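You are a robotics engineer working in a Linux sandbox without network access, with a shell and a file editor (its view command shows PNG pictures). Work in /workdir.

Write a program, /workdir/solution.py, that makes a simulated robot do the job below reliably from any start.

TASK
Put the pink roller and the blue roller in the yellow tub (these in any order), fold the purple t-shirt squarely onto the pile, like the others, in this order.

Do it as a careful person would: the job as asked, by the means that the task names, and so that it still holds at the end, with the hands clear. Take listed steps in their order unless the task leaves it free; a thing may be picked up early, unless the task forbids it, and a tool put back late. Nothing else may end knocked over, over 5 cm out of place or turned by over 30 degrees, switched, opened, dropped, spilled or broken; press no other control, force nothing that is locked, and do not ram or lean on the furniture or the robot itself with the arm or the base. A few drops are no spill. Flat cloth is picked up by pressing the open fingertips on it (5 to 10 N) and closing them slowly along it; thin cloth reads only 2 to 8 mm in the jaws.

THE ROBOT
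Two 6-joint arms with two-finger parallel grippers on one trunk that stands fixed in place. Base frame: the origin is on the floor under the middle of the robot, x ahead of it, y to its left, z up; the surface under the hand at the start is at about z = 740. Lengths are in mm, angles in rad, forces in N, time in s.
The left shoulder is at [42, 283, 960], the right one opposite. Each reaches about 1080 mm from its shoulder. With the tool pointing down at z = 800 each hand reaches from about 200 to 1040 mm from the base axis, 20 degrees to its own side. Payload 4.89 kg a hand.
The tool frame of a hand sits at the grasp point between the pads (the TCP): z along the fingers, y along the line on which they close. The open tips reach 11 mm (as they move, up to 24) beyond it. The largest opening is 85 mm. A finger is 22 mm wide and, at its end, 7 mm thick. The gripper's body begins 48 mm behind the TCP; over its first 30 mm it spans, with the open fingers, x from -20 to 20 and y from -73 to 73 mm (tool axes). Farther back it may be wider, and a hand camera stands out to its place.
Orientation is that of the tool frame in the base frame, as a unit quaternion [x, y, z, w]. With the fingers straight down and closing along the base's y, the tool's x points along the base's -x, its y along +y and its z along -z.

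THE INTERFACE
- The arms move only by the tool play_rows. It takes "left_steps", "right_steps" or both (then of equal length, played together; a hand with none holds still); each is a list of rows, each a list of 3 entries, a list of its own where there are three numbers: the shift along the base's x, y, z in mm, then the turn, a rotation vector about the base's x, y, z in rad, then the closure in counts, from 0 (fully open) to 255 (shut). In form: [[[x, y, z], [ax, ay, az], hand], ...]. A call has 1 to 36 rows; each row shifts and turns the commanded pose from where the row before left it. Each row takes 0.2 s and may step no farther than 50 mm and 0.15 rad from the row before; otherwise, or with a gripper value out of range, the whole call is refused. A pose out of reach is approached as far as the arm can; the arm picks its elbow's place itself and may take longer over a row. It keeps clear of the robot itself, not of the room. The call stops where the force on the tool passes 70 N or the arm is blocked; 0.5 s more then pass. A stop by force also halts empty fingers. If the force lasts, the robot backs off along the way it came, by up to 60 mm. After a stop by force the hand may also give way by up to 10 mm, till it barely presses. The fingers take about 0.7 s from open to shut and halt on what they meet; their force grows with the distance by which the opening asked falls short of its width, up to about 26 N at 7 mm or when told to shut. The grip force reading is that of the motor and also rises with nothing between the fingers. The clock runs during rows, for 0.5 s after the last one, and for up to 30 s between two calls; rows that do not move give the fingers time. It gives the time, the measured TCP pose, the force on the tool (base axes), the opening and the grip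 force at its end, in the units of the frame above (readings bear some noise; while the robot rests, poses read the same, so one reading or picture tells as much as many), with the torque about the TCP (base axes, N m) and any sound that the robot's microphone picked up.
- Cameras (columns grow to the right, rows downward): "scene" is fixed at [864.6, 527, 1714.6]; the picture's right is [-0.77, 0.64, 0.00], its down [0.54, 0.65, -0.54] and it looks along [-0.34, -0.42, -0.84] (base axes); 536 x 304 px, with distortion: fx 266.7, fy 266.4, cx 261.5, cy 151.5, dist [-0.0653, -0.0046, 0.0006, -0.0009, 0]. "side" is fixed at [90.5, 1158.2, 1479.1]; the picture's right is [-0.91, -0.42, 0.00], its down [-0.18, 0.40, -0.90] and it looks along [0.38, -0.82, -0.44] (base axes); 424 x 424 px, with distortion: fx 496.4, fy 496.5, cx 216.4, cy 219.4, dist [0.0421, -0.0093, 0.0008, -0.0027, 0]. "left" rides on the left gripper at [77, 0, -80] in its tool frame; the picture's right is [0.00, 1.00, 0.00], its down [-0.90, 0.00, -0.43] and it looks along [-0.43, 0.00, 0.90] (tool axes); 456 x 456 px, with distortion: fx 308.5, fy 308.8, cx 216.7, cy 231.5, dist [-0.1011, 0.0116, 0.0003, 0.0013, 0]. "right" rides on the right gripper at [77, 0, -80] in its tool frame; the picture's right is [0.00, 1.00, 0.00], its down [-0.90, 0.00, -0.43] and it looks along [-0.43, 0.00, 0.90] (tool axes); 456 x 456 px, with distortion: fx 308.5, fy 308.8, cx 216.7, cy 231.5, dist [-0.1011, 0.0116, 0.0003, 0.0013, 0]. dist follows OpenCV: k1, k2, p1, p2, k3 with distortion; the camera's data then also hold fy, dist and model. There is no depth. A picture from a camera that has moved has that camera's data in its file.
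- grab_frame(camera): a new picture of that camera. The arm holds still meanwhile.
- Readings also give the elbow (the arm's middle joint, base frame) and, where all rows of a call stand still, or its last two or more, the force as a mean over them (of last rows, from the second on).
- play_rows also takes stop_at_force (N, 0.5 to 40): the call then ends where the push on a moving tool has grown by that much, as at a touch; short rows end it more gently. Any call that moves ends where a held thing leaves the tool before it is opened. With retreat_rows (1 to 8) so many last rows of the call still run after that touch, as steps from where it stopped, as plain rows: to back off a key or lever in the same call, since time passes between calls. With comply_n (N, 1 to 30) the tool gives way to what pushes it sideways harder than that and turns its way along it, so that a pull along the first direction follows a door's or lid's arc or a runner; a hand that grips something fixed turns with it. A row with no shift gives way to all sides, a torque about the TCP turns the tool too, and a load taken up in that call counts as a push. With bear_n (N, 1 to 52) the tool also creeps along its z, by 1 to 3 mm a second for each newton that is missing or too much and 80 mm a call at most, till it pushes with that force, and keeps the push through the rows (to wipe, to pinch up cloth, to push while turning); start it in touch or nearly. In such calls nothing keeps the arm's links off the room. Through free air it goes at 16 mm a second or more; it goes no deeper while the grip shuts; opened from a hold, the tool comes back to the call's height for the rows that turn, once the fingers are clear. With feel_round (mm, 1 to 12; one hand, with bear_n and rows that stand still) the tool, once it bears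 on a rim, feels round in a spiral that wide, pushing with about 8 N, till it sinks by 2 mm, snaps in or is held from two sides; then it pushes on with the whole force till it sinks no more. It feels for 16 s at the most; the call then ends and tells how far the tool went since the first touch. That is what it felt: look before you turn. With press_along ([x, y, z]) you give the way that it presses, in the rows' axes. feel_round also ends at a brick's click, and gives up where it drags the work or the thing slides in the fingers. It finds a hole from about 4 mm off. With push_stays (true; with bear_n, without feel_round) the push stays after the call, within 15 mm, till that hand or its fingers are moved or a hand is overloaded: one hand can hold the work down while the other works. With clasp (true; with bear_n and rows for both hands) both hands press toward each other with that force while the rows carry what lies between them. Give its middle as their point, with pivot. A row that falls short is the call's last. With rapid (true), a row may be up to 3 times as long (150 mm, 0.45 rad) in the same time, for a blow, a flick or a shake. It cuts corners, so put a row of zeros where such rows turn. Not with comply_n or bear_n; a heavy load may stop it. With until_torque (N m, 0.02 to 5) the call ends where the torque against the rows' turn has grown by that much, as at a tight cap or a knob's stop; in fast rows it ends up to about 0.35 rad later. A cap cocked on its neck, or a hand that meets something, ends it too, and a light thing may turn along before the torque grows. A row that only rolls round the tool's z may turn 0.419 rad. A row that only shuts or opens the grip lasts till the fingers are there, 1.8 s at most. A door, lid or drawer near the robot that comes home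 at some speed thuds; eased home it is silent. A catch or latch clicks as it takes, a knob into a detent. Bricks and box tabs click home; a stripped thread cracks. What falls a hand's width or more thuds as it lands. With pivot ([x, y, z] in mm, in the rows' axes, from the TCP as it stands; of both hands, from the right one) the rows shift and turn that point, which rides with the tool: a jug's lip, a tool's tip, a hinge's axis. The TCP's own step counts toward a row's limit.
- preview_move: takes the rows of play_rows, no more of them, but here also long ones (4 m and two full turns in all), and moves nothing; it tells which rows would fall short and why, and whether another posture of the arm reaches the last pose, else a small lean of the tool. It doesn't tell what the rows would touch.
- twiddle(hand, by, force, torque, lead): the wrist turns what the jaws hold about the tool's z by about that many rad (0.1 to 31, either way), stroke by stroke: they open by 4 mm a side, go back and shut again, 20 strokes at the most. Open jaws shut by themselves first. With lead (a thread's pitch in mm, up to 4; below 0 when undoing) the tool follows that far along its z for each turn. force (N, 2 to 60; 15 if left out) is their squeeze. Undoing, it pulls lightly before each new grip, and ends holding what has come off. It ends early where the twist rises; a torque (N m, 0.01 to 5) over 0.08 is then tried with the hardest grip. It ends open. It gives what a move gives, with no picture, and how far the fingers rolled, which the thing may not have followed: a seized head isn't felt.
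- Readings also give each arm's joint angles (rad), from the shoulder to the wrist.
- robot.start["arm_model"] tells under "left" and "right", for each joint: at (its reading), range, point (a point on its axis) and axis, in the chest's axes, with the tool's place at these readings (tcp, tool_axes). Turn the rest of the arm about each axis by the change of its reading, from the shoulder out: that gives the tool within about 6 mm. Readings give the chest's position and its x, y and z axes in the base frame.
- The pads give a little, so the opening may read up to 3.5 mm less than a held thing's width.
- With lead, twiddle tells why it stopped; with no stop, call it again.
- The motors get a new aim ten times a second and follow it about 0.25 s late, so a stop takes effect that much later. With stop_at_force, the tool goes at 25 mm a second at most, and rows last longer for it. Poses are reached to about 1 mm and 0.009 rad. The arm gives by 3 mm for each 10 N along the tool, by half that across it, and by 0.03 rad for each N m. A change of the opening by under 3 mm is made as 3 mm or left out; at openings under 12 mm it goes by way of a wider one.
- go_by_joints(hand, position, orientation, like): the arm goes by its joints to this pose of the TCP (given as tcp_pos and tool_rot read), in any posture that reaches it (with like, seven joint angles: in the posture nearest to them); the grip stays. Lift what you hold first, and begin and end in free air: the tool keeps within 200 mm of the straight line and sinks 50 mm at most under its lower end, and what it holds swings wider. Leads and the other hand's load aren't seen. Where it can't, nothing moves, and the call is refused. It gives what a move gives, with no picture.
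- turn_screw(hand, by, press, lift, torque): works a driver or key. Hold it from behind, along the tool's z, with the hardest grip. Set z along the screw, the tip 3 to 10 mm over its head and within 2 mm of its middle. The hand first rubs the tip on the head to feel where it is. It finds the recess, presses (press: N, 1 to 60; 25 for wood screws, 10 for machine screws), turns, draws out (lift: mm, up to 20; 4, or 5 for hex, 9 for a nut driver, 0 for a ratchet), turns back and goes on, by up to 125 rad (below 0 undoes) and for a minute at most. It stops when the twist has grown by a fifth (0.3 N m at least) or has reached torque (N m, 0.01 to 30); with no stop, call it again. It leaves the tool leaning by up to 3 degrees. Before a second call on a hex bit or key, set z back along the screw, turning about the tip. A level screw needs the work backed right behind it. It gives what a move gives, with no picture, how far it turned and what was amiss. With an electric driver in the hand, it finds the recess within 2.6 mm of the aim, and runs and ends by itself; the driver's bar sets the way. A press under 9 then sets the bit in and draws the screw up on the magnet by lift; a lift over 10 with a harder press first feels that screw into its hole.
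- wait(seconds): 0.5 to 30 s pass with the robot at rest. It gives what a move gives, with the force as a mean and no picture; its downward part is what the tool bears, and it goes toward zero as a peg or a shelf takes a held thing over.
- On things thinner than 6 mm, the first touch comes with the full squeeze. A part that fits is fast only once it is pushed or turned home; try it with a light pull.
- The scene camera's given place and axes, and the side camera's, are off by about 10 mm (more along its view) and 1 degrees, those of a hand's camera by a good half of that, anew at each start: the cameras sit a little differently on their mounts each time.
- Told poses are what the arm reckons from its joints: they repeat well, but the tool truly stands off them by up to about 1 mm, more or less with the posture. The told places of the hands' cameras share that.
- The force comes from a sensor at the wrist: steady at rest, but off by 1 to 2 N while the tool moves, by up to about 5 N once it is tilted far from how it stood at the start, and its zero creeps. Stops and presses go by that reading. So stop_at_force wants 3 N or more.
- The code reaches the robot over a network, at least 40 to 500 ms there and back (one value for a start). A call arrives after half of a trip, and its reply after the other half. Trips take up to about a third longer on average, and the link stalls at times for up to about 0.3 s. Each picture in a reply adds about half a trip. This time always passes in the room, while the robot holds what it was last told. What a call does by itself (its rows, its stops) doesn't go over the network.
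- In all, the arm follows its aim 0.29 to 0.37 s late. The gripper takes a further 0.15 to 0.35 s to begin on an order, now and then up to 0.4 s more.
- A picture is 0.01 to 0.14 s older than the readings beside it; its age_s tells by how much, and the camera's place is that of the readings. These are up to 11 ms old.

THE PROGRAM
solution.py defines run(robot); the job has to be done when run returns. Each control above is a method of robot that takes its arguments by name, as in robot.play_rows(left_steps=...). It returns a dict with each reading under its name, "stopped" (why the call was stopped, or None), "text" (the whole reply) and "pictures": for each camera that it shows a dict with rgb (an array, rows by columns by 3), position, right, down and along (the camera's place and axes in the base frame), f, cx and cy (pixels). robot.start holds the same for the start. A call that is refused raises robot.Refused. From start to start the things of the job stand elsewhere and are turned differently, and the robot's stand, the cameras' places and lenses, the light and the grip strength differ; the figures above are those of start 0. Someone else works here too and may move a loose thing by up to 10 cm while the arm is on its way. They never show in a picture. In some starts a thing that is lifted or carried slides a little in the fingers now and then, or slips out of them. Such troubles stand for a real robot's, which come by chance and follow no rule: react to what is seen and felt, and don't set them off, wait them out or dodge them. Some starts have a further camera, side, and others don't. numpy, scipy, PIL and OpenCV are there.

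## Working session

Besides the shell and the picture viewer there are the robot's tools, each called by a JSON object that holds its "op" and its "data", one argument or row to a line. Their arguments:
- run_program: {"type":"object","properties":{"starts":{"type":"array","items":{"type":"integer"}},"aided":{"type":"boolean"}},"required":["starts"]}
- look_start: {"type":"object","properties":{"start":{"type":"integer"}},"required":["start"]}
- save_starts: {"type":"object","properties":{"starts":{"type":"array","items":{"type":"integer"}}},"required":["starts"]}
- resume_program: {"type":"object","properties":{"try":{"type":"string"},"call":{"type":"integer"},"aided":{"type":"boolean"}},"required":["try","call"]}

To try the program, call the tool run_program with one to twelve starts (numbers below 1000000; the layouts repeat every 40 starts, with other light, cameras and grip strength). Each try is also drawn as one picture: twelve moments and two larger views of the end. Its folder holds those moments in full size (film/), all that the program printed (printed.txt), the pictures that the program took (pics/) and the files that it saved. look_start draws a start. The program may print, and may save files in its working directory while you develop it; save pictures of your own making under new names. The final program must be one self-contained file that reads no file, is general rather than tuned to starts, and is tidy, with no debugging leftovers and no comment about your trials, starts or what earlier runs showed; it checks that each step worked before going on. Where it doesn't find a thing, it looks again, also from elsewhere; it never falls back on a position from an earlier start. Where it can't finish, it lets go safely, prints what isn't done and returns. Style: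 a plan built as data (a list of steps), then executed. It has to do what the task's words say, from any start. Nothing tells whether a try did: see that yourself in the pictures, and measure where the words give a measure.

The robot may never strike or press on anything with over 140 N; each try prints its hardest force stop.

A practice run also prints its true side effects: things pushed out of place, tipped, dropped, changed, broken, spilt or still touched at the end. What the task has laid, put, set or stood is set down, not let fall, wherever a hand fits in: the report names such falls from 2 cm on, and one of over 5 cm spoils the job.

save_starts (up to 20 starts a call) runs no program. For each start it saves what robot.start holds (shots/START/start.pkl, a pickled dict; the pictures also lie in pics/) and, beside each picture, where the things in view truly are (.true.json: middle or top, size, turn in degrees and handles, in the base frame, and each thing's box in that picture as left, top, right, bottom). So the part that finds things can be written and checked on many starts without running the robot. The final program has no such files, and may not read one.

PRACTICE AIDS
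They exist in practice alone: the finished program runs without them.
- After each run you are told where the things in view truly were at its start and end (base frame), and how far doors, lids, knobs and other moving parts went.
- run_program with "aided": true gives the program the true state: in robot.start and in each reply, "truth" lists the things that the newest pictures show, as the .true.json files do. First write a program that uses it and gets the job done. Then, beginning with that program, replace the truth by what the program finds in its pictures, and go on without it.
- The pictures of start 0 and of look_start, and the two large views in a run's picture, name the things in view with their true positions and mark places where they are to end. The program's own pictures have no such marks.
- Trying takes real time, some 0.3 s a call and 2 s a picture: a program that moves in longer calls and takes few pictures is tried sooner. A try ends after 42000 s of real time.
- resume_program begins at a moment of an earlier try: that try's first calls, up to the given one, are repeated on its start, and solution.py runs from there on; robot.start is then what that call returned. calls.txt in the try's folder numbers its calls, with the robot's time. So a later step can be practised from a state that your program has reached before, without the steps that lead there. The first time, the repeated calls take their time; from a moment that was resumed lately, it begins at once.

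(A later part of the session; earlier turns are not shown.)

```bash
cd /workdir; cat > /workdir/ov.py <<'E'
import pickle,json,glob,cv2,numpy as np,os
os.makedirs('v',exist_ok=True)
for s in range(40):
    d=pickle.load(open(f'shots/{s}/start.pkl','rb'))
    t=json.load(open(f'shots/{s}/pics/000_scene.true.json'))
    print(s,list(d['pictures']),d['left_tcp_pos'],d['right_tcp_pos'],d['chest position'],d['pictures']['scene']['position'])
    for th in t['things']:
        print('    ',th['name'],th.get('centre',th.get('top')),th.get('size'),th.get('yaw'),th.get('foot_top_z'),th.get('lies_open',''))
for g in range(4):
    ims=[]
    for s in range(g*10,g*10+10):
        d=pickle.load(open(f'shots/{s}/start.pkl','rb'))
        im=d['pictures']['scene']['rgb'][:,:,::-1].copy()
        im=cv2.resize(im,(536,304))
        cv2.putText(im,str(s),(5,20),0,0.7,(0,255,255),2)
        ims.append(im)
    ims+= [ims[0]*0]*2
    cv2.imwrite(f'v/ov{g}.png',np.vstack([np.hstack(ims[i*3:i*3+3]) for i in range(4)]))
E
python3 ov.py
```

```text
0 ['scene', 'right', 'left', 'side'] [514.1, 224.4, 1055.5] [560.7, -193.2, 1052.6] [0.0, 0.0, 960.2] [ 864.6  527.  1714.6]
     pink roller [541.0, -128.0, 756.0] [33.0, 33.0, 60.0] 36.0 [740.0, 773.0] 
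     roller tub [494.0, -425.0, 744.0] [136.0, 96.0] -94.0 None 
     blue roller [603.0, -268.0, 756.0] [33.0, 33.0, 60.0] -167.0 [740.0, 773.0] 
     purple pyjama t-shirt [746.0, 463.0, 770.0] None None None 0.22
     yellow tub [494.0, -425.0, 765.0] [150.0, 110.0, 50.0] -94.0 [740.0, 790.0] 
     white laundry basket [746.0, 444.0, 770.0] [270.0, 250.0, 60.0] -2.0 [740.0, 800.0] 
1 ['scene', 'right', 'left', 'side'] [531.2, 178.8, 1076.5] [629.1, -242.6, 1055.5] [-0.1, -0.0, 959.9] [1090.6  735.2 1897.2]
     pink roller [640.0, -169.0, 756.0] [33.0, 33.0, 60.0] 160.0 [740.0, 773.0] 
     roller tub [548.0, -436.0, 744.0] [136.0, 96.0] -114.0 None 
     blue roller [638.0, -284.0, 756.0] [33.0, 33.0, 60.0] -143.0 [740.0, 773.0] 
     purple pyjama t-shirt [804.0, 383.0, 770.0] None None None 0.22
     yellow tub [548.0, -436.0, 765.0] [150.0, 110.0, 50.0] -114.0 [740.0, 790.0] 
2 ['scene', 'right', 'left', 'side'] [526.3, 193.1, 1093.6] [638.9, -312.0, 1070.7] [0.0, 0.1, 959.9] [ 707.4  746.6 1563.2]
     pink roller [629.0, -197.0, 756.0] [33.0, 33.0, 60.0] 160.0 [740.0, 773.0] 
     roller tub [536.0, -416.0, 744.0] [136.0, 96.0] -91.0 None 
     blue roller [567.0, -205.0, 756.0] [33.0, 33.0, 60.0] 21.0 [740.0, 773.0] 
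     purple pyjama t-shirt [767.0, 433.0, 770.0] None None None 0.22
     yellow tub [536.0, -416.0, 765.0] [150.0, 110.0, 50.0] -91.0 [740.0, 790.0] 
     folded pink t-shirt [778.0, -481.0, 771.0] [215.0, 244.0, 21.0] -89.0 [761.0, 781.0] 
     folded green t-shirt [787.0, -476.0, 750.0] [215.0, 244.0, 21.0] -91.0 [738.0, 762.0] 
3 ['scene', 'right', 'left', 'side'] [644.6, 347.9, 1076.0] [604.6, -286.1, 1071.7] [-0.0, -0.0, 960.0] [ 328.7  666.7 1669.1]
     pink roller [458.0, -119.0, 756.0] [33.0, 33.0, 60.0] -16.0 [740.0, 773.0] 
     roller tub [417.0, -435.0, 744.0] [136.0, 96.0] -129.0 None 
     blue roller [539.0, -253.0, 756.0] [33.0, 33.0, 60.0] 13.0 [740.0, 773.0] 
     purple pyjama t-shirt [688.0, 423.0, 770.0] None None None 0.22
     white laundry basket [691.0, 404.0, 770.0] [270.0, 250.0, 60.0] 10.0 [740.0, 800.0] 
     folded pink t-shirt [678.0, -481.0, 771.0] [215.0, 244.0, 21.0] -89.0 [761.0, 781.0] 
     folded green t-shirt [686.0, -476.0, 750.0] [215.0, 244.0, 21.0] -91.0 [738.0, 762.0] 
     yellow tub [417.0, -435.0, 765.0] [150.0, 110.0, 50.0] -129.0 [740.0, 790.0] 
     white globe bulb [618.0, 664.0, 777.0] [40.0, 40.0, 62.0] 90.0 [745.0, 808.0] 
     white globe bulb [698.0, 664.0, 777.0] [40.0, 40.0, 62.0] 90.0 [745.0, 808.0] 
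     white globe bulb [538.0, 664.0, 777.0] [40.0, 40.0, 62.0] 90.0 [745.0, 808.0] 
4 ['scene', 'right', 'left', 'side'] [544.1, 134.0, 1103.6] [577.7, -415.4, 1101.4] [0.0, -0.0, 960.0] [ 192.8  707.6 1492.5]
     pink roller [361.0, -221.0, 756.0] [33.0, 33.0, 60.0] 16.0 [740.0, 773.0] 
     blue roller [341.0, -334.0, 756.0] [33.0, 33.0, 60.0] -32.0 [740.0, 773.0] 
     purple pyjama t-shirt [594.0, 336.0, 770.0] None None None 0.22
     folded pink t-shirt [578.0, -581.0, 771.0] [215.0, 244.0, 21.0] -89.0 [761.0, 781.0] 
     folded green t-shirt [586.0, -576.0, 750.0] [215.0, 244.0, 21.0] -91.0 [738.0, 762.0] 
     white laundry basket [593.0, 317.0, 770.0] [270.0, 250.0, 60.0] -4.0 [740.0, 800.0] 
     yellow tub [369.0, -515.0, 765.0] [150.0, 110.0, 50.0] -88.0 [740.0, 790.0] 
5 ['scene', 'right', 'left', 'side'] [618.2, 334.4, 1062.1] [522.2, -204.5, 1002.1] [0.1, -0.0, 959.8] [1014.7 1438.1 1844.8]
     pink roller [723.0, -193.0, 756.0] [33.0, 33.0, 60.0] 6.0 [740.0, 773.0] 
     roller tub [612.0, -398.0, 744.0] [136.0, 96.0] -108.0 None 
     blue roller [660.0, -159.0, 756.0] [33.0, 33.0, 60.0] -2.0 [740.0, 773.0] 
     purple pyjama t-shirt [849.0, 434.0, 770.0] None None None 0.22
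     yellow tub [612.0, -398.0, 765.0] [150.0, 110.0, 50.0] -108.0 [740.0, 790.0] 
     white laundry basket [847.0, 415.0, 770.0] [270.0, 250.0, 60.0] -8.0 [740.0, 800.0] 
     white globe bulb [738.0, 664.0, 777.0] [40.0, 40.0, 62.0] 90.0 [745.0, 808.0] 
6 ['scene', 'right', 'left', 'side'] [648.2, 234.9, 1021.5] [689.2, -223.1, 1014.0] [0.1, -0.1, 959.8] [1050.1  863.1 1824.3]
     pink roller [653.0, -173.0, 756.0] [33.0, 33.0, 60.0] 155.0 [740.0, 773.0] 
     roller tub [535.0, -402.0, 744.0] [136.0, 96.0] -107.0 None 
     blue roller [585.0, -229.0, 756.0] [33.0, 33.0, 60.0] -9.0 [740.0, 773.0] 
     purple pyjama t-shirt [759.0, 429.0, 770.0] None None None 0.21
     white laundry basket [761.0, 410.0, 770.0] [270.0, 250.0, 60.0] 4.0 [740.0, 800.0] 
     yellow tub [535.0, -402.0, 765.0] [150.0, 110.0, 50.0] -107.0 [740.0, 790.0] 
     folded pink t-shirt [778.0, -481.0, 771.0] [215.0, 244.0, 21.0] -89.0 [761.0, 781.0] 
     folded green t-shirt [786.0, -476.0, 750.0] [215.0, 244.0, 21.0] -91.0 [738.0, 762.0] 
7 ['scene', 'right', 'left', 'side'] [641.3, 359.5, 1068.2] [665.4, -179.8, 1030.6] [-0.0, 0.1, 959.8] [ 144.2  740.2 1920.4]
     pink roller [754.0, -177.0, 756.0] [33.0, 33.0, 60.0] 164.0 [740.0, 773.0] 
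     roller tub [667.0, -381.0, 744.0] [136.0, 96.0] -89.0 None 
     blue roller [645.0, -191.0, 756.0] [33.0, 33.0, 60.0] 5.0 [740.0, 773.0] 
     purple pyjama t-shirt [905.0, 433.0, 770.0] None None None 0.22
     yellow tub [667.0, -381.0, 765.0] [150.0, 110.0, 50.0] -89.0 [740.0, 790.0] 
     white laundry basket [906.0, 414.0, 770.0] [270.0, 250.0, 60.0] 1.0 [740.0, 800.0] 
     white globe bulb [738.0, 664.0, 777.0] [40.0, 40.0, 62.0] 90.0 [745.0, 808.0] 
8 ['scene', 'right', 'left', 'side'] [546.0, 126.7, 1090.3] [638.0, -322.8, 1058.9] [0.1, -0.0, 960.0] [ 760.4  592.3 1560.4]
     pink roller [542.0, -248.0, 756.0] [33.0, 33.0, 60.0] -160.0 [740.0, 773.0] 
     roller tub [433.0, -483.0, 744.0] [136.0, 96.0] -94.0 None 
     blue roller [469.0, -238.0, 756.0] [33.0, 33.0, 60.0] 157.0 [740.0, 773.0] 
     purple pyjama t-shirt [690.0, 318.0, 770.0] None None None 0.22
     folded pink t-shirt [678.0, -581.0, 771.0] [215.0, 244.0, 21.0] -89.0 [761.0, 781.0] 
     yellow tub [433.0, -483.0, 765.0] [150.0, 110.0, 50.0] -94.0 [740.0, 790.0] 
     folded green t-shirt [687.0, -576.0, 750.0] [215.0, 244.0, 21.0] -91.0 [738.0, 762.0] 
     white laundry basket [687.0, 299.0, 770.0] [270.0, 250.0, 60.0] -9.0 [740.0, 800.0] 
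9 ['scene', 'right', 'left', 'side'] [653.5, 317.2, 1082.9] [661.8, -276.9, 1059.1] [0.1, 0.2, 960.0] [ 977.8  450.3 1706.7]
     pink roller [604.0, -128.0, 756.0] [33.0, 33.0, 60.0] 29.0 [740.0, 773.0] 
     roller tub [523.0, -425.0, 744.0] [136.0, 96.0] -82.0 None 
     blue roller [594.0, -214.0, 756.0] [33.0, 33.0, 60.0] -171.0 [740.0, 773.0] 
     purple pyjama t-shirt [806.0, 440.0, 770.0] None None None 0.22
     yellow tub [523.0, -425.0, 765.0] [150.0, 110.0, 50.0] -82.0 [740.0, 790.0] 
     folded pink t-shirt [778.0, -481.0, 771.0] [215.0, 244.0, 21.0] -89.0 [761.0, 781.0] 
     white laundry basket [807.0, 421.0, 770.0] [270.0, 250.0, 60.0] 2.0 [740.0, 800.0] 
     folded green t-shirt [786.0, -476.0, 750.0] [215.0, 244.0, 21.0] -91.0 [738.0, 762.0] 
10 ['scene', 'right', 'left', 'side'] [511.4, 229.1, 1100.7] [626.5, -216.7, 1068.0] [0.1, 0.0, 959.9] [ 997.6 1007.3 1698. ]
     pink roller [716.0, -169.0, 756.0] [33.0, 33.0, 60.0] 166.0 [740.0, 773.0] 
     roller tub [679.0, -394.0, 744.0] [136.0, 96.0] -116.0 None 
     blue roller [728.0, -250.0, 756.0] [33.0, 33.0, 60.0] 0.0 [740.0, 773.0] 
     purple pyjama t-shirt [905.0, 415.0, 770.0] None None None 0.22
     yellow tub [679.0, -394.0, 765.0] [150.0, 110.0, 50.0] -116.0 [740.0, 790.0] 
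11 ['scene', 'right', 'left', 'side'] [579.1, 202.3, 1007.6] [611.4, -313.2, 1090.2] [0.1, -0.0, 959.9] [ 273.7  834.6 1925.4]
     pink roller [481.0, -179.0, 756.0] [33.0, 33.0, 60.0] -28.0 [740.0, 773.0] 
     roller tub [347.0, -419.0, 744.0] [136.0, 96.0] -88.0 None 
     blue roller [419.0, -204.0, 756.0] [33.0, 33.0, 60.0] -179.0 [740.0, 773.0] 
     purple pyjama t-shirt [690.0, 386.0, 770.0] None None None 0.22
     white laundry basket [693.0, 367.0, 770.0] [270.0, 250.0, 60.0] 8.0 [740.0, 800.0] 
     folded pink t-shirt [628.0, -531.0, 771.0] [215.0, 244.0, 21.0] -89.0 [761.0, 781.0] 
     folded green t-shirt [637.0, -526.0, 750.0] [215.0, 244.0, 21.0] -91.0 [738.0, 762.0] 
     yellow tub [347.0, -419.0, 765.0] [150.0, 110.0, 50.0] -88.0 [740.0, 790.0] 
12 ['scene', 'right', 'left', 'side'] [573.3, 246.4, 1070.3] [653.5, -344.0, 1100.3] [0.1, -0.1, 960.1] [ 865.4  968.7 1717.9]
     pink roller [590.0, -207.0, 756.0] [33.0, 33.0, 60.0] -7.0 [740.0, 773.0] 
     roller tub [462.0, -394.0, 744.0] [136.0, 96.0] -106.0 None 
     blue roller [503.0, -179.0, 756.0] [33.0, 33.0, 60.0] 170.0 [740.0, 773.0] 
     purple pyjama t-shirt [760.0, 370.0, 770.0] None None None 0.22
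     white laundry basket [753.0, 352.0, 770.0] [270.0, 250.0, 60.0] -20.0 [740.0, 800.0] 
     folded pink t-shirt [728.0, -531.0, 771.0] [215.0, 244.0, 21.0] -89.0 [761.0, 781.0] 
     yellow tub [462.0, -394.0, 765.0] [150.0, 110.0, 50.0] -106.0 [740.0, 790.0] 
     folded green t-shirt [736.0, -526.0, 750.0] [215.0, 244.0, 21.0] -91.0 [738.0, 762.0] 
13 ['scene', 'right', 'left', 'side'] [613.9, 357.7, 1068.3] [631.5, -263.4, 1022.4] [-0.0, 0.2, 960.1] [ 843.4  523.4 1724.7]
     pink roller [654.0, -121.0, 756.0] [33.0, 33.0, 60.0] -163.0 [740.0, 773.0] 
     roller tub [530.0, -423.0, 744.0] [136.0, 96.0] -116.0 None 
     blue roller [648.0, -247.0, 756.0] [33.0, 33.0, 60.0] 164.0 [740.0, 773.0] 
     purple pyjama t-shirt [766.0, 428.0, 770.0] None None None 0.22
     yellow tub [530.0, -423.0, 765.0] [150.0, 110.0, 50.0] -116.0 [740.0, 790.0] 
     white laundry basket [763.0, 409.0, 770.0] [270.0, 250.0, 60.0] -11.0 [740.0, 800.0] 
     folded pink t-shirt [778.0, -481.0, 771.0] [215.0, 244.0, 21.0] -89.0 [761.0, 781.0] 
     folded green t-shirt [786.0, -476.0, 750.0] [215.0, 244.0, 21.0] -91.0 [738.0, 762.0] 
     white globe bulb [638.0, 664.0, 777.0] [40.0, 40.0, 62.0] 90.0 [745.0, 808.0] 
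     white globe bulb [718.0, 664.0, 777.0] [40.0, 40.0, 62.0] 90.0 [745.0, 808.0] 
14 ['scene', 'right', 'left', 'side'] [578.9, 213.3, 1019.9] [629.2, -274.6, 1022.9] [0.0, -0.3, 959.9] [  62.7  757.1 1862.3]
     pink roller [547.0, -221.0, 756.0] [33.0, 33.0, 60.0] 3.0 [740.0, 773.0] 
     roller tub [435.0, -451.0, 744.0] [136.0, 96.0] -123.0 None 
     blue roller [450.0, -296.0, 756.0] [33.0, 33.0, 60.0] -6.0 [740.0, 773.0] 
     purple pyjama t-shirt [737.0, 348.0, 770.0] None None None 0.22
     white laundry basket [740.0, 329.0, 770.0] [270.0, 250.0, 60.0] 7.0 [740.0, 800.0] 
     yellow tub [435.0, -451.0, 765.0] [150.0, 110.0, 50.0] -123.0 [740.0, 790.0] 
     folded pink t-shirt [678.0, -581.0, 771.0] [215.0, 244.0, 21.0] -89.0 [761.0, 781.0] 
     folded green t-shirt [686.0, -576.0, 750.0] [215.0, 244.0, 21.0] -91.0 [738.0, 762.0] 
     white globe bulb [618.0, 564.0, 777.0] [40.0, 40.0, 62.0] 90.0 [745.0, 808.0] 
     white globe bulb [538.0, 564.0, 777.0] [40.0, 40.0, 62.0] 90.0 [745.0, 808.0] 
     white globe bulb [698.0, 564.0, 777.0] [40.0, 40.0, 62.0] 90.0 [745.0, 808.0] 
15 ['scene', 'right', 'left', 'side'] [577.4, 214.8, 1001.6] [689.9, -405.1, 1064.6] [-0.1, -0.0, 960.2] [ 946.2 1135.1 2083.2]
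     pink roller [610.0, -217.0, 756.0] [33.0, 33.0, 60.0] -30.0 [740.0, 773.0] 
     roller tub [539.0, -451.0, 744.0] [136.0, 96.0] -103.0 None 
     blue roller [550.0, -310.0, 756.0] [33.0, 33.0, 60.0] 3.0 [740.0, 773.0] 
     purple pyjama t-shirt [751.0, 326.0, 770.0] None None None 0.22
     white laundry basket [755.0, 307.0, 770.0] [270.0, 250.0, 60.0] 10.0 [740.0, 800.0] 
     yellow tub [539.0, -451.0, 765.0] [150.0, 110.0, 50.0] -103.0 [740.0, 790.0] 
     folded pink t-shirt [778.0, -581.0, 771.0] [215.0, 244.0, 21.0] -89.0 [761.0, 781.0] 
     folded green t-shirt [786.0, -576.0, 750.0] [215.0, 244.0, 21.0] -91.0 [738.0, 762.0] 
     white globe bulb [638.0, 564.0, 777.0] [40.0, 40.0, 62.0] 90.0 [745.0, 808.0] 
     white globe bulb [718.0, 564.0, 777.0] [40.0, 40.0, 62.0] 90.0 [745.0, 808.0] 
16 ['scene', 'right', 'left', 'side'] [632.3, 275.1, 1073.4] [576.8, -250.3, 1079.5] [-0.0, -0.2, 959.9] [1030.7  428.4 1748.8]
     pink roller [736.0, -128.0, 756.0] [33.0, 33.0, 60.0] 149.0 [740.0, 773.0] 
     roller tub [618.0, -427.0, 744.0] [136.0, 96.0] -117.0 None 
     blue roller [644.0, -137.0, 756.0] [33.0, 33.0, 60.0] -172.0 [740.0, 773.0] 
     purple pyjama t-shirt [863.0, 457.0, 770.0] None None None 0.22
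     yellow tub [618.0, -427.0, 765.0] [150.0, 110.0, 50.0] -117.0 [740.0, 790.0] 
     white laundry basket [863.0, 438.0, 770.0] [270.0, 250.0, 60.0] 0.0 [740.0, 800.0] 
17 ['scene', 'right', 'left', 'side'] [538.0, 157.2, 1059.8] [500.8, -252.4, 1048.4] [0.1, -0.1, 960.0] [ 196.4  507.9 1684. ]
     pink roller [452.0, -235.0, 756.0] [33.0, 33.0, 60.0] 172.0 [740.0, 773.0] 
     roller tub [353.0, -483.0, 744.0] [136.0, 96.0] -94.0 None 
     blue roller [366.0, -293.0, 756.0] [33.0, 33.0, 60.0] -27.0 [740.0, 773.0] 
     purple pyjama t-shirt [573.0, 316.0, 770.0] None None None 0.22
     white laundry basket [578.0, 298.0, 770.0] [270.0, 250.0, 60.0] 13.0 [740.0, 800.0] 
     yellow tub [353.0, -483.0, 765.0] [150.0, 110.0, 50.0] -94.0 [740.0, 790.0] 
     folded pink t-shirt [578.0, -581.0, 771.0] [215.0, 244.0, 21.0] -89.0 [761.0, 781.0] 
     folded green t-shirt [586.0, -576.0, 750.0] [215.0, 244.0, 21.0] -91.0 [738.0, 762.0] 
18 ['scene', 'right', 'left', 'side'] [640.4, 87.7, 1004.4] [582.2, -369.9, 1065.3] [-0.1, -0.1, 960.1] [ 191.1  -39.1 1912.5]
     pink roller [353.0, -226.0, 756.0] [33.0, 33.0, 60.0] -164.0 [740.0, 773.0] 
     roller tub [329.0, -555.0, 744.0] [136.0, 96.0] -100.0 None 
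     blue roller [403.0, -343.0, 756.0] [33.0, 33.0, 60.0] -145.0 [740.0, 773.0] 
     purple pyjama t-shirt [598.0, 341.0, 770.0] None None None 0.22
     white laundry basket [597.0, 322.0, 770.0] [270.0, 250.0, 60.0] -5.0 [740.0, 800.0] 
     folded pink t-shirt [578.0, -581.0, 771.0] [215.0, 244.0, 21.0] -89.0 [761.0, 781.0] 
     folded green t-shirt [587.0, -576.0, 750.0] [215.0, 244.0, 21.0] -91.0 [738.0, 762.0] 
     yellow tub [329.0, -555.0, 765.0] [150.0, 110.0, 50.0] -100.0 [740.0, 790.0] 
19 ['scene', 'right', 'left', 'side'] [676.8, 226.2, 999.7] [572.5, -284.5, 1065.2] [0.0, 0.1, 960.1] [ 979.3  650.7 1573.2]
     pink roller [789.0, -246.0, 756.0] [33.0, 33.0, 60.0] 28.0 [740.0, 773.0] 
     roller tub [686.0, -475.0, 744.0] [136.0, 96.0] -62.0 None 
     blue roller [713.0, -175.0, 756.0] [33.0, 33.0, 60.0] 27.0 [740.0, 773.0] 
     purple pyjama t-shirt [924.0, 385.0, 770.0] None None None 0.22
     white laundry basket [925.0, 366.0, 770.0] [270.0, 250.0, 60.0] 2.0 [740.0, 800.0] 
     yellow tub [686.0, -475.0, 765.0] [150.0, 110.0, 50.0] -62.0 [740.0, 790.0] 
20 ['scene', 'right', 'left', 'side'] [541.5, 146.3, 1108.0] [508.8, -234.7, 1094.4] [-0.1, -0.0, 960.0] [ -17.3  585.  1971.9]
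     pink roller [556.0, -223.0, 756.0] [33.0, 33.0, 60.0] -173.0 [740.0, 773.0] 
     roller tub [449.0, -468.0, 744.0] [136.0, 96.0] -109.0 None 
     blue roller [488.0, -262.0, 756.0] [33.0, 33.0, 60.0] 151.0 [740.0, 773.0] 
     purple pyjama t-shirt [684.0, 316.0, 770.0] None None None 0.22
     white laundry basket [678.0, 298.0, 770.0] [270.0, 250.0, 60.0] -17.0 [740.0, 800.0] 
     yellow tub [449.0, -468.0, 765.0] [150.0, 110.0, 50.0] -109.0 [740.0, 790.0] 
21 ['scene', 'right', 'left', 'side'] [627.5, 329.7, 1031.4] [636.7, -195.2, 1096.0] [0.0, 0.0, 960.0] [ 202.4 -238.9 1873.2]
     pink roller [484.0, -149.0, 756.0] [33.0, 33.0, 60.0] -166.0 [740.0, 773.0] 
     roller tub [376.0, -348.0, 744.0] [136.0, 96.0] -81.0 None 
     blue roller [476.0, -69.0, 756.0] [33.0, 33.0, 60.0] 101.0 [740.0, 773.0] 
     purple pyjama t-shirt [611.0, 468.0, 770.0] None None None 0.22
     white laundry basket [619.0, 451.0, 770.0] [270.0, 250.0, 60.0] 24.0 [740.0, 800.0] 
     folded pink t-shirt [628.0, -431.0, 771.0] [215.0, 244.0, 21.0] -89.0 [761.0, 781.0] 
     folded green t-shirt [636.0, -426.0, 750.0] [215.0, 244.0, 21.0] -91.0 [738.0, 762.0] 
22 ['scene', 'right', 'left', 'side'] [579.5, 330.3, 1095.2] [509.4, -233.7, 1072.1] [0.1, -0.0, 960.1] [1033.2  713.8 2009.7]
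     pink roller [715.0, -127.0, 756.0] [33.0, 33.0, 60.0] -25.0 [740.0, 773.0] 
     roller tub [616.0, -450.0, 744.0] [136.0, 96.0] -107.0 None 
     blue roller [756.0, -268.0, 756.0] [33.0, 33.0, 60.0] -15.0 [740.0, 773.0] 
     purple pyjama t-shirt [891.0, 430.0, 770.0] None None None 0.22
     yellow tub [616.0, -450.0, 765.0] [150.0, 110.0, 50.0] -107.0 [740.0, 790.0] 
23 ['scene', 'right', 'left', 'side'] [597.3, 298.0, 1067.3] [550.0, -107.7, 1048.3] [0.1, -0.1, 960.0] [1020.5 -442.3 1697.9]
     pink roller [602.0, -69.0, 756.0] [33.0, 33.0, 60.0] -172.0 [740.0, 773.0] 
     roller tub [562.0, -352.0, 744.0] [136.0, 96.0] -70.0 None 
     blue roller [681.0, -154.0, 756.0] [33.0, 33.0, 60.0] -81.0 [740.0, 773.0] 
     purple pyjama t-shirt [859.0, 488.0, 770.0] None None None 0.22
     yellow tub [562.0, -352.0, 765.0] [150.0, 110.0, 50.0] -70.0 [740.0, 790.0] 
     white laundry basket [857.0, 469.0, 770.0] [270.0, 250.0, 60.0] -6.0 [740.0, 800.0] 
24 ['scene', 'right', 'left', 'side'] [593.2, 265.4, 1050.7] [596.9, -289.8, 1023.7] [0.0, 0.1, 959.9] [ 268.9  806.9 1453.5]
     pink roller [542.0, -115.0, 756.0] [33.0, 33.0, 60.0] 178.0 [740.0, 773.0] 
     roller tub [518.0, -446.0, 744.0] [136.0, 96.0] -120.0 None 
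     blue roller [558.0, -256.0, 756.0] [33.0, 33.0, 60.0] 157.0 [740.0, 773.0] 
     purple pyjama t-shirt [793.0, 446.0, 770.0] None None None 0.22
     yellow tub [518.0, -446.0, 765.0] [150.0, 110.0, 50.0] -120.0 [740.0, 790.0] 
     folded pink t-shirt [778.0, -481.0, 771.0] [215.0, 244.0, 21.0] -89.0 [761.0, 781.0] 
     folded green t-shirt [786.0, -476.0, 750.0] [215.0, 244.0, 21.0] -91.0 [738.0, 762.0] 
     white laundry basket [794.0, 427.0, 770.0] [270.0, 250.0, 60.0] 4.0 [740.0, 800.0] 
25 ['scene', 'right', 'left', 'side'] [534.7, 287.7, 1092.3] [546.9, -123.3, 1023.0] [-0.2, -0.1, 960.1] [ 839.8  680.5 1662.4]
     pink roller [676.0, -145.0, 756.0] [33.0, 33.0, 60.0] 9.0 [740.0, 773.0] 
     roller tub [623.0, -406.0, 744.0] [136.0, 96.0] -90.0 None 
     blue roller [595.0, -77.0, 756.0] [33.0, 33.0, 60.0] 160.0 [740.0, 773.0] 
     purple pyjama t-shirt [830.0, 509.0, 770.0] None None None 0.21
     yellow tub [623.0, -406.0, 765.0] [150.0, 110.0, 50.0] -90.0 [740.0, 790.0] 
26 ['scene', 'right', 'left', 'side'] [522.0, 204.3, 1074.1] [642.9, -355.9, 1108.6] [0.0, -0.1, 960.0] [1022.5  682.7 1508.4]
     pink roller [721.0, -170.0, 756.0] [33.0, 33.0, 60.0] -176.0 [740.0, 773.0] 
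     roller tub [705.0, -420.0, 744.0] [136.0, 96.0] -88.0 None 
     blue roller [688.0, -289.0, 756.0] [33.0, 33.0, 60.0] -4.0 [740.0, 773.0] 
     purple pyjama t-shirt [912.0, 382.0, 770.0] None None None 0.22
     yellow tub [705.0, -420.0, 765.0] [150.0, 110.0, 50.0] -88.0 [740.0, 790.0] 
27 ['scene', 'right', 'left', 'side'] [535.4, 167.2, 1003.9] [664.0, -380.9, 1043.8] [-0.0, 0.0, 960.0] [1043.4  545.6 1545.1]
     pink roller [702.0, -270.0, 756.0] [33.0, 33.0, 60.0] 174.0 [740.0, 773.0] 
     roller tub [682.0, -600.0, 744.0] [136.0, 96.0] -81.0 None 
     blue roller [748.0, -358.0, 756.0] [33.0, 33.0, 60.0] 158.0 [740.0, 773.0] 
     purple pyjama t-shirt [911.0, 274.0, 770.0] None None None 0.22
     yellow tub [682.0, -600.0, 765.0] [150.0, 110.0, 50.0] -81.0 [740.0, 790.0] 
28 ['scene', 'right', 'left', 'side'] [540.5, 350.5, 1083.7] [542.4, -141.7, 1075.3] [-0.0, -0.0, 960.0] [ 886.7 -456.1 1729.6]
     pink roller [637.0, -72.0, 756.0] [33.0, 33.0, 60.0] 168.0 [740.0, 773.0] 
     roller tub [559.0, -332.0, 744.0] [136.0, 96.0] -95.0 None 
     blue roller [683.0, -225.0, 756.0] [33.0, 33.0, 60.0] -16.0 [740.0, 773.0] 
     purple pyjama t-shirt [815.0, 480.0, 770.0] None None None 0.22
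     yellow tub [559.0, -332.0, 765.0] [150.0, 110.0, 50.0] -95.0 [740.0, 790.0] 
     white laundry basket [815.0, 461.0, 770.0] [270.0, 250.0, 60.0] 2.0 [740.0, 800.0] 
29 ['scene', 'right', 'left', 'side'] [677.1, 246.1, 1038.3] [534.7, -168.5, 1043.1] [0.1, 0.1, 960.0] [ 421.9  665.2 1673.6]
     pink roller [546.0, -153.0, 756.0] [33.0, 33.0, 60.0] 30.0 [740.0, 773.0] 
     roller tub [427.0, -453.0, 744.0] [136.0, 96.0] -109.0 None 
     blue roller [502.0, -248.0, 756.0] [33.0, 33.0, 60.0] 22.0 [740.0, 773.0] 
     purple pyjama t-shirt [699.0, 427.0, 770.0] None None None 0.22
     white laundry basket [695.0, 408.0, 770.0] [270.0, 250.0, 60.0] -11.0 [740.0, 800.0] 
     yellow tub [427.0, -453.0, 765.0] [150.0, 110.0, 50.0] -109.0 [740.0, 790.0] 
     folded pink t-shirt [678.0, -481.0, 771.0] [215.0, 244.0, 21.0] -89.0 [761.0, 781.0] 
30 ['scene', 'right', 'left', 'side'] [652.0, 157.6, 1000.0] [500.3, -323.5, 1048.3] [0.1, -0.0, 960.1] [ -97.2  908.1 2225.7]
     pink roller [556.0, -244.0, 756.0] [33.0, 33.0, 60.0] 163.0 [740.0, 773.0] 
     roller tub [429.0, -439.0, 744.0] [136.0, 96.0] -94.0 None 
     blue roller [488.0, -260.0, 756.0] [33.0, 33.0, 60.0] -12.0 [740.0, 773.0] 
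     purple pyjama t-shirt [710.0, 359.0, 770.0] None None None 0.22
     white laundry basket [709.0, 340.0, 770.0] [270.0, 250.0, 60.0] -2.0 [740.0, 800.0] 
     yellow tub [429.0, -439.0, 765.0] [150.0, 110.0, 50.0] -94.0 [740.0, 790.0] 
     folded pink t-shirt [678.0, -581.0, 771.0] [215.0, 244.0, 21.0] -89.0 [761.0, 781.0] 
     folded green t-shirt [686.0, -576.0, 750.0] [215.0, 244.0, 21.0] -91.0 [738.0, 762.0] 
31 ['scene', 'right', 'left', 'side'] [620.1, 133.7, 1028.9] [627.2, -357.4, 1009.8] [0.1, -0.1, 960.1] [ 990.6  595.9 1549.2]
     pink roller [642.0, -224.0, 756.0] [33.0, 33.0, 60.0] 8.0 [740.0, 773.0] 
     roller tub [601.0, -536.0, 744.0] [136.0, 96.0] -68.0 None 
     blue roller [728.0, -357.0, 756.0] [33.0, 33.0, 60.0] 149.0 [740.0, 773.0] 
     purple pyjama t-shirt [881.0, 332.0, 770.0] None None None 0.22
     yellow tub [601.0, -536.0, 765.0] [150.0, 110.0, 50.0] -68.0 [740.0, 790.0] 
     folded pink t-shirt [878.0, -580.0, 771.0] [215.0, 244.0, 21.0] -89.0 [761.0, 781.0] 
     white laundry basket [886.0, 314.0, 770.0] [270.0, 250.0, 60.0] 16.0 [740.0, 800.0] 
     folded green t-shirt [887.0, -576.0, 750.0] [215.0, 244.0, 21.0] -91.0 [738.0, 762.0] 
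32 ['scene', 'right', 'left', 'side'] [499.7, 254.2, 1087.7] [533.3, -172.3, 1021.1] [0.1, 0.1, 959.8] [ 928.3  519.8 1733.7]
     pink roller [661.0, -125.0, 756.0] [33.0, 33.0, 60.0] 176.0 [740.0, 773.0] 
     roller tub [616.0, -427.0, 744.0] [136.0, 96.0] -102.0 None 
     blue roller [663.0, -248.0, 756.0] [33.0, 33.0, 60.0] 158.0 [740.0, 773.0] 
     purple pyjama t-shirt [882.0, 413.0, 770.0] None None None 0.22
     yellow tub [616.0, -427.0, 765.0] [150.0, 110.0, 50.0] -102.0 [740.0, 790.0] 
33 ['scene', 'right', 'left', 'side'] [623.4, 284.1, 1051.1] [301.8, -513.9, 1007.5] [0.0, -0.0, 960.1] [1026.1  564.5 1662.7]
     pink roller [659.0, -114.0, 756.0] [33.0, 33.0, 60.0] -172.0 [740.0, 773.0] 
     roller tub [612.0, -409.0, 744.0] [136.0, 96.0] -80.0 None 
     blue roller [754.0, -190.0, 756.0] [33.0, 33.0, 60.0] 165.0 [740.0, 773.0] 
     purple pyjama t-shirt [895.0, 440.0, 770.0] None None None 0.22
     yellow tub [612.0, -409.0, 765.0] [150.0, 110.0, 50.0] -80.0 [740.0, 790.0] 
     white laundry basket [894.0, 421.0, 770.0] [270.0, 250.0, 60.0] -5.0 [740.0, 800.0] 
34 ['scene', 'right', 'left', 'side'] [553.5, 82.6, 1088.5] [521.6, -405.1, 1024.1] [0.1, -0.2, 960.0] [ 109.9  615.1 1967.3]
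     pink roller [535.0, -377.0, 756.0] [33.0, 33.0, 60.0] 11.0 [740.0, 773.0] 
     roller tub [407.0, -627.0, 744.0] [136.0, 96.0] -102.0 None 
     blue roller [466.0, -380.0, 756.0] [33.0, 33.0, 60.0] -145.0 [740.0, 773.0] 
     purple pyjama t-shirt [718.0, 260.0, 770.0] None None None 0.22
     yellow tub [407.0, -627.0, 765.0] [150.0, 110.0, 50.0] -102.0 [740.0, 790.0] 
     white laundry basket [718.0, 241.0, 770.0] [270.0, 250.0, 60.0] 2.0 [740.0, 800.0] 
     folded pink t-shirt [678.0, -681.0, 771.0] [215.0, 244.0, 21.0] -89.0 [761.0, 781.0] 
     folded green t-shirt [687.0, -676.0, 750.0] [215.0, 244.0, 21.0] -91.0 [738.0, 762.0] 
35 ['scene', 'right', 'left', 'side'] [653.7, 365.6, 1064.4] [642.1, -181.1, 1014.9] [-0.0, 0.1, 960.0] [ 812.7  525.8 1693.8]
     pink roller [501.0, -130.0, 756.0] [33.0, 33.0, 60.0] 169.0 [740.0, 773.0] 
     roller tub [391.0, -427.0, 744.0] [136.0, 96.0] -102.0 None 
     blue roller [483.0, -214.0, 756.0] [33.0, 33.0, 60.0] -12.0 [740.0, 773.0] 
     purple pyjama t-shirt [698.0, 433.0, 770.0] None None None 0.22
     white laundry basket [701.0, 414.0, 770.0] [270.0, 250.0, 60.0] 8.0 [740.0, 800.0] 
     folded pink t-shirt [678.0, -481.0, 771.0] [215.0, 244.0, 21.0] -89.0 [761.0, 781.0] 
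     folded green t-shirt [686.0, -476.0, 750.0] [215.0, 244.0, 21.0] -91.0 [738.0, 762.0] 
     white globe bulb [618.0, 664.0, 777.0] [40.0, 40.0, 62.0] 90.0 [745.0, 808.0] 
     white globe bulb [698.0, 664.0, 777.0] [40.0, 40.0, 62.0] 90.0 [745.0, 808.0] 
     white globe bulb [538.0, 664.0, 777.0] [40.0, 40.0, 62.0] 90.0 [745.0, 808.0] 
     yellow tub [391.0, -427.0, 765.0] [150.0, 110.0, 50.0] -102.0 [740.0, 790.0] 
36 ['scene', 'right', 'left', 'side'] [583.8, 292.2, 1071.4] [631.7, -213.9, 1093.2] [0.1, 0.1, 959.9] [ 215.5  625.1 1668.7]
     pink roller [427.0, -172.0, 756.0] [33.0, 33.0, 60.0] 173.0 [740.0, 773.0] 
     roller tub [349.0, -368.0, 744.0] [136.0, 96.0] -110.0 None 
     blue roller [355.0, -212.0, 756.0] [33.0, 33.0, 60.0] 39.0 [740.0, 773.0] 
     purple pyjama t-shirt [603.0, 422.0, 770.0] None None None 0.22
     white laundry basket [607.0, 403.0, 770.0] [270.0, 250.0, 60.0] 12.0 [740.0, 800.0] 
     folded pink t-shirt [578.0, -481.0, 771.0] [215.0, 244.0, 21.0] -89.0 [761.0, 781.0] 
     folded green t-shirt [586.0, -476.0, 750.0] [215.0, 244.0, 21.0] -91.0 [738.0, 762.0] 
37 ['scene', 'right', 'left', 'side'] [654.2, 431.8, 1010.1] [631.8, -142.5, 1032.1] [0.1, 0.1, 959.7] [ 906.7  680.4 1631.8]
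     pink roller [700.0, -100.0, 756.0] [33.0, 33.0, 60.0] 41.0 [740.0, 773.0] 
     roller tub [589.0, -359.0, 744.0] [136.0, 96.0] -76.0 None 
     blue roller [634.0, -109.0, 756.0] [33.0, 33.0, 60.0] 148.0 [740.0, 773.0] 
     purple pyjama t-shirt [781.0, 507.0, 770.0] None None None 0.22
     white laundry basket [781.0, 488.0, 770.0] [270.0, 250.0, 60.0] -1.0 [740.0, 800.0] 
     yellow tub [589.0, -359.0, 765.0] [150.0, 110.0, 50.0] -76.0 [740.0, 790.0] 
     white globe bulb [688.0, 714.0, 777.0] [40.0, 40.0, 62.0] 90.0 [745.0, 808.0] 
     white globe bulb [768.0, 714.0, 777.0] [40.0, 40.0, 62.0] 90.0 [745.0, 808.0] 
     white globe bulb [848.0, 714.0, 777.0] [40.0, 40.0, 62.0] 90.0 [745.0, 808.0] 
     grey bulb tray [768.0, 747.0, 751.0] [135.0, 250.0, 22.0] -90.0 [740.0, 762.0] 
     folded pink t-shirt [828.0, -431.0, 771.0] [215.0, 244.0, 21.0] -89.0 [761.0, 781.0] 
     folded green t-shirt [836.0, -426.0, 750.0] [215.0, 244.0, 21.0] -91.0 [738.0, 762.0] 
38 ['scene', 'right', 'left', 'side'] [565.5, 328.0, 1086.4] [516.7, -218.0, 1079.3] [-0.2, -0.0, 960.0] [ 821.3  665.  1644.6]
     pink roller [748.0, -122.0, 756.0] [33.0, 33.0, 60.0] 19.0 [740.0, 773.0] 
     roller tub [640.0, -407.0, 744.0] [136.0, 96.0] -109.0 None 
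     blue roller [650.0, -136.0, 756.0] [33.0, 33.0, 60.0] 176.0 [740.0, 773.0] 
     purple pyjama t-shirt [904.0, 447.0, 770.0] None None None 0.22
     yellow tub [640.0, -407.0, 765.0] [150.0, 110.0, 50.0] -109.0 [740.0, 790.0] 
39 ['scene', 'right', 'left', 'side'] [536.3, 162.8, 1069.2] [667.1, -254.4, 1074.5] [-0.0, 0.0, 959.9] [ 983.5  495.1 1702.6]
     pink roller [740.0, -180.0, 756.0] [33.0, 33.0, 60.0] 6.0 [740.0, 773.0] 
     roller tub [692.0, -434.0, 744.0] [136.0, 96.0] -104.0 None 
     blue roller [712.0, -261.0, 756.0] [33.0, 33.0, 60.0] 30.0 [740.0, 773.0] 
     purple pyjama t-shirt [910.0, 365.0, 770.0] None None None 0.22
     yellow tub [692.0, -434.0, 765.0] [150.0, 110.0, 50.0] -104.0 [740.0, 790.0] 
```

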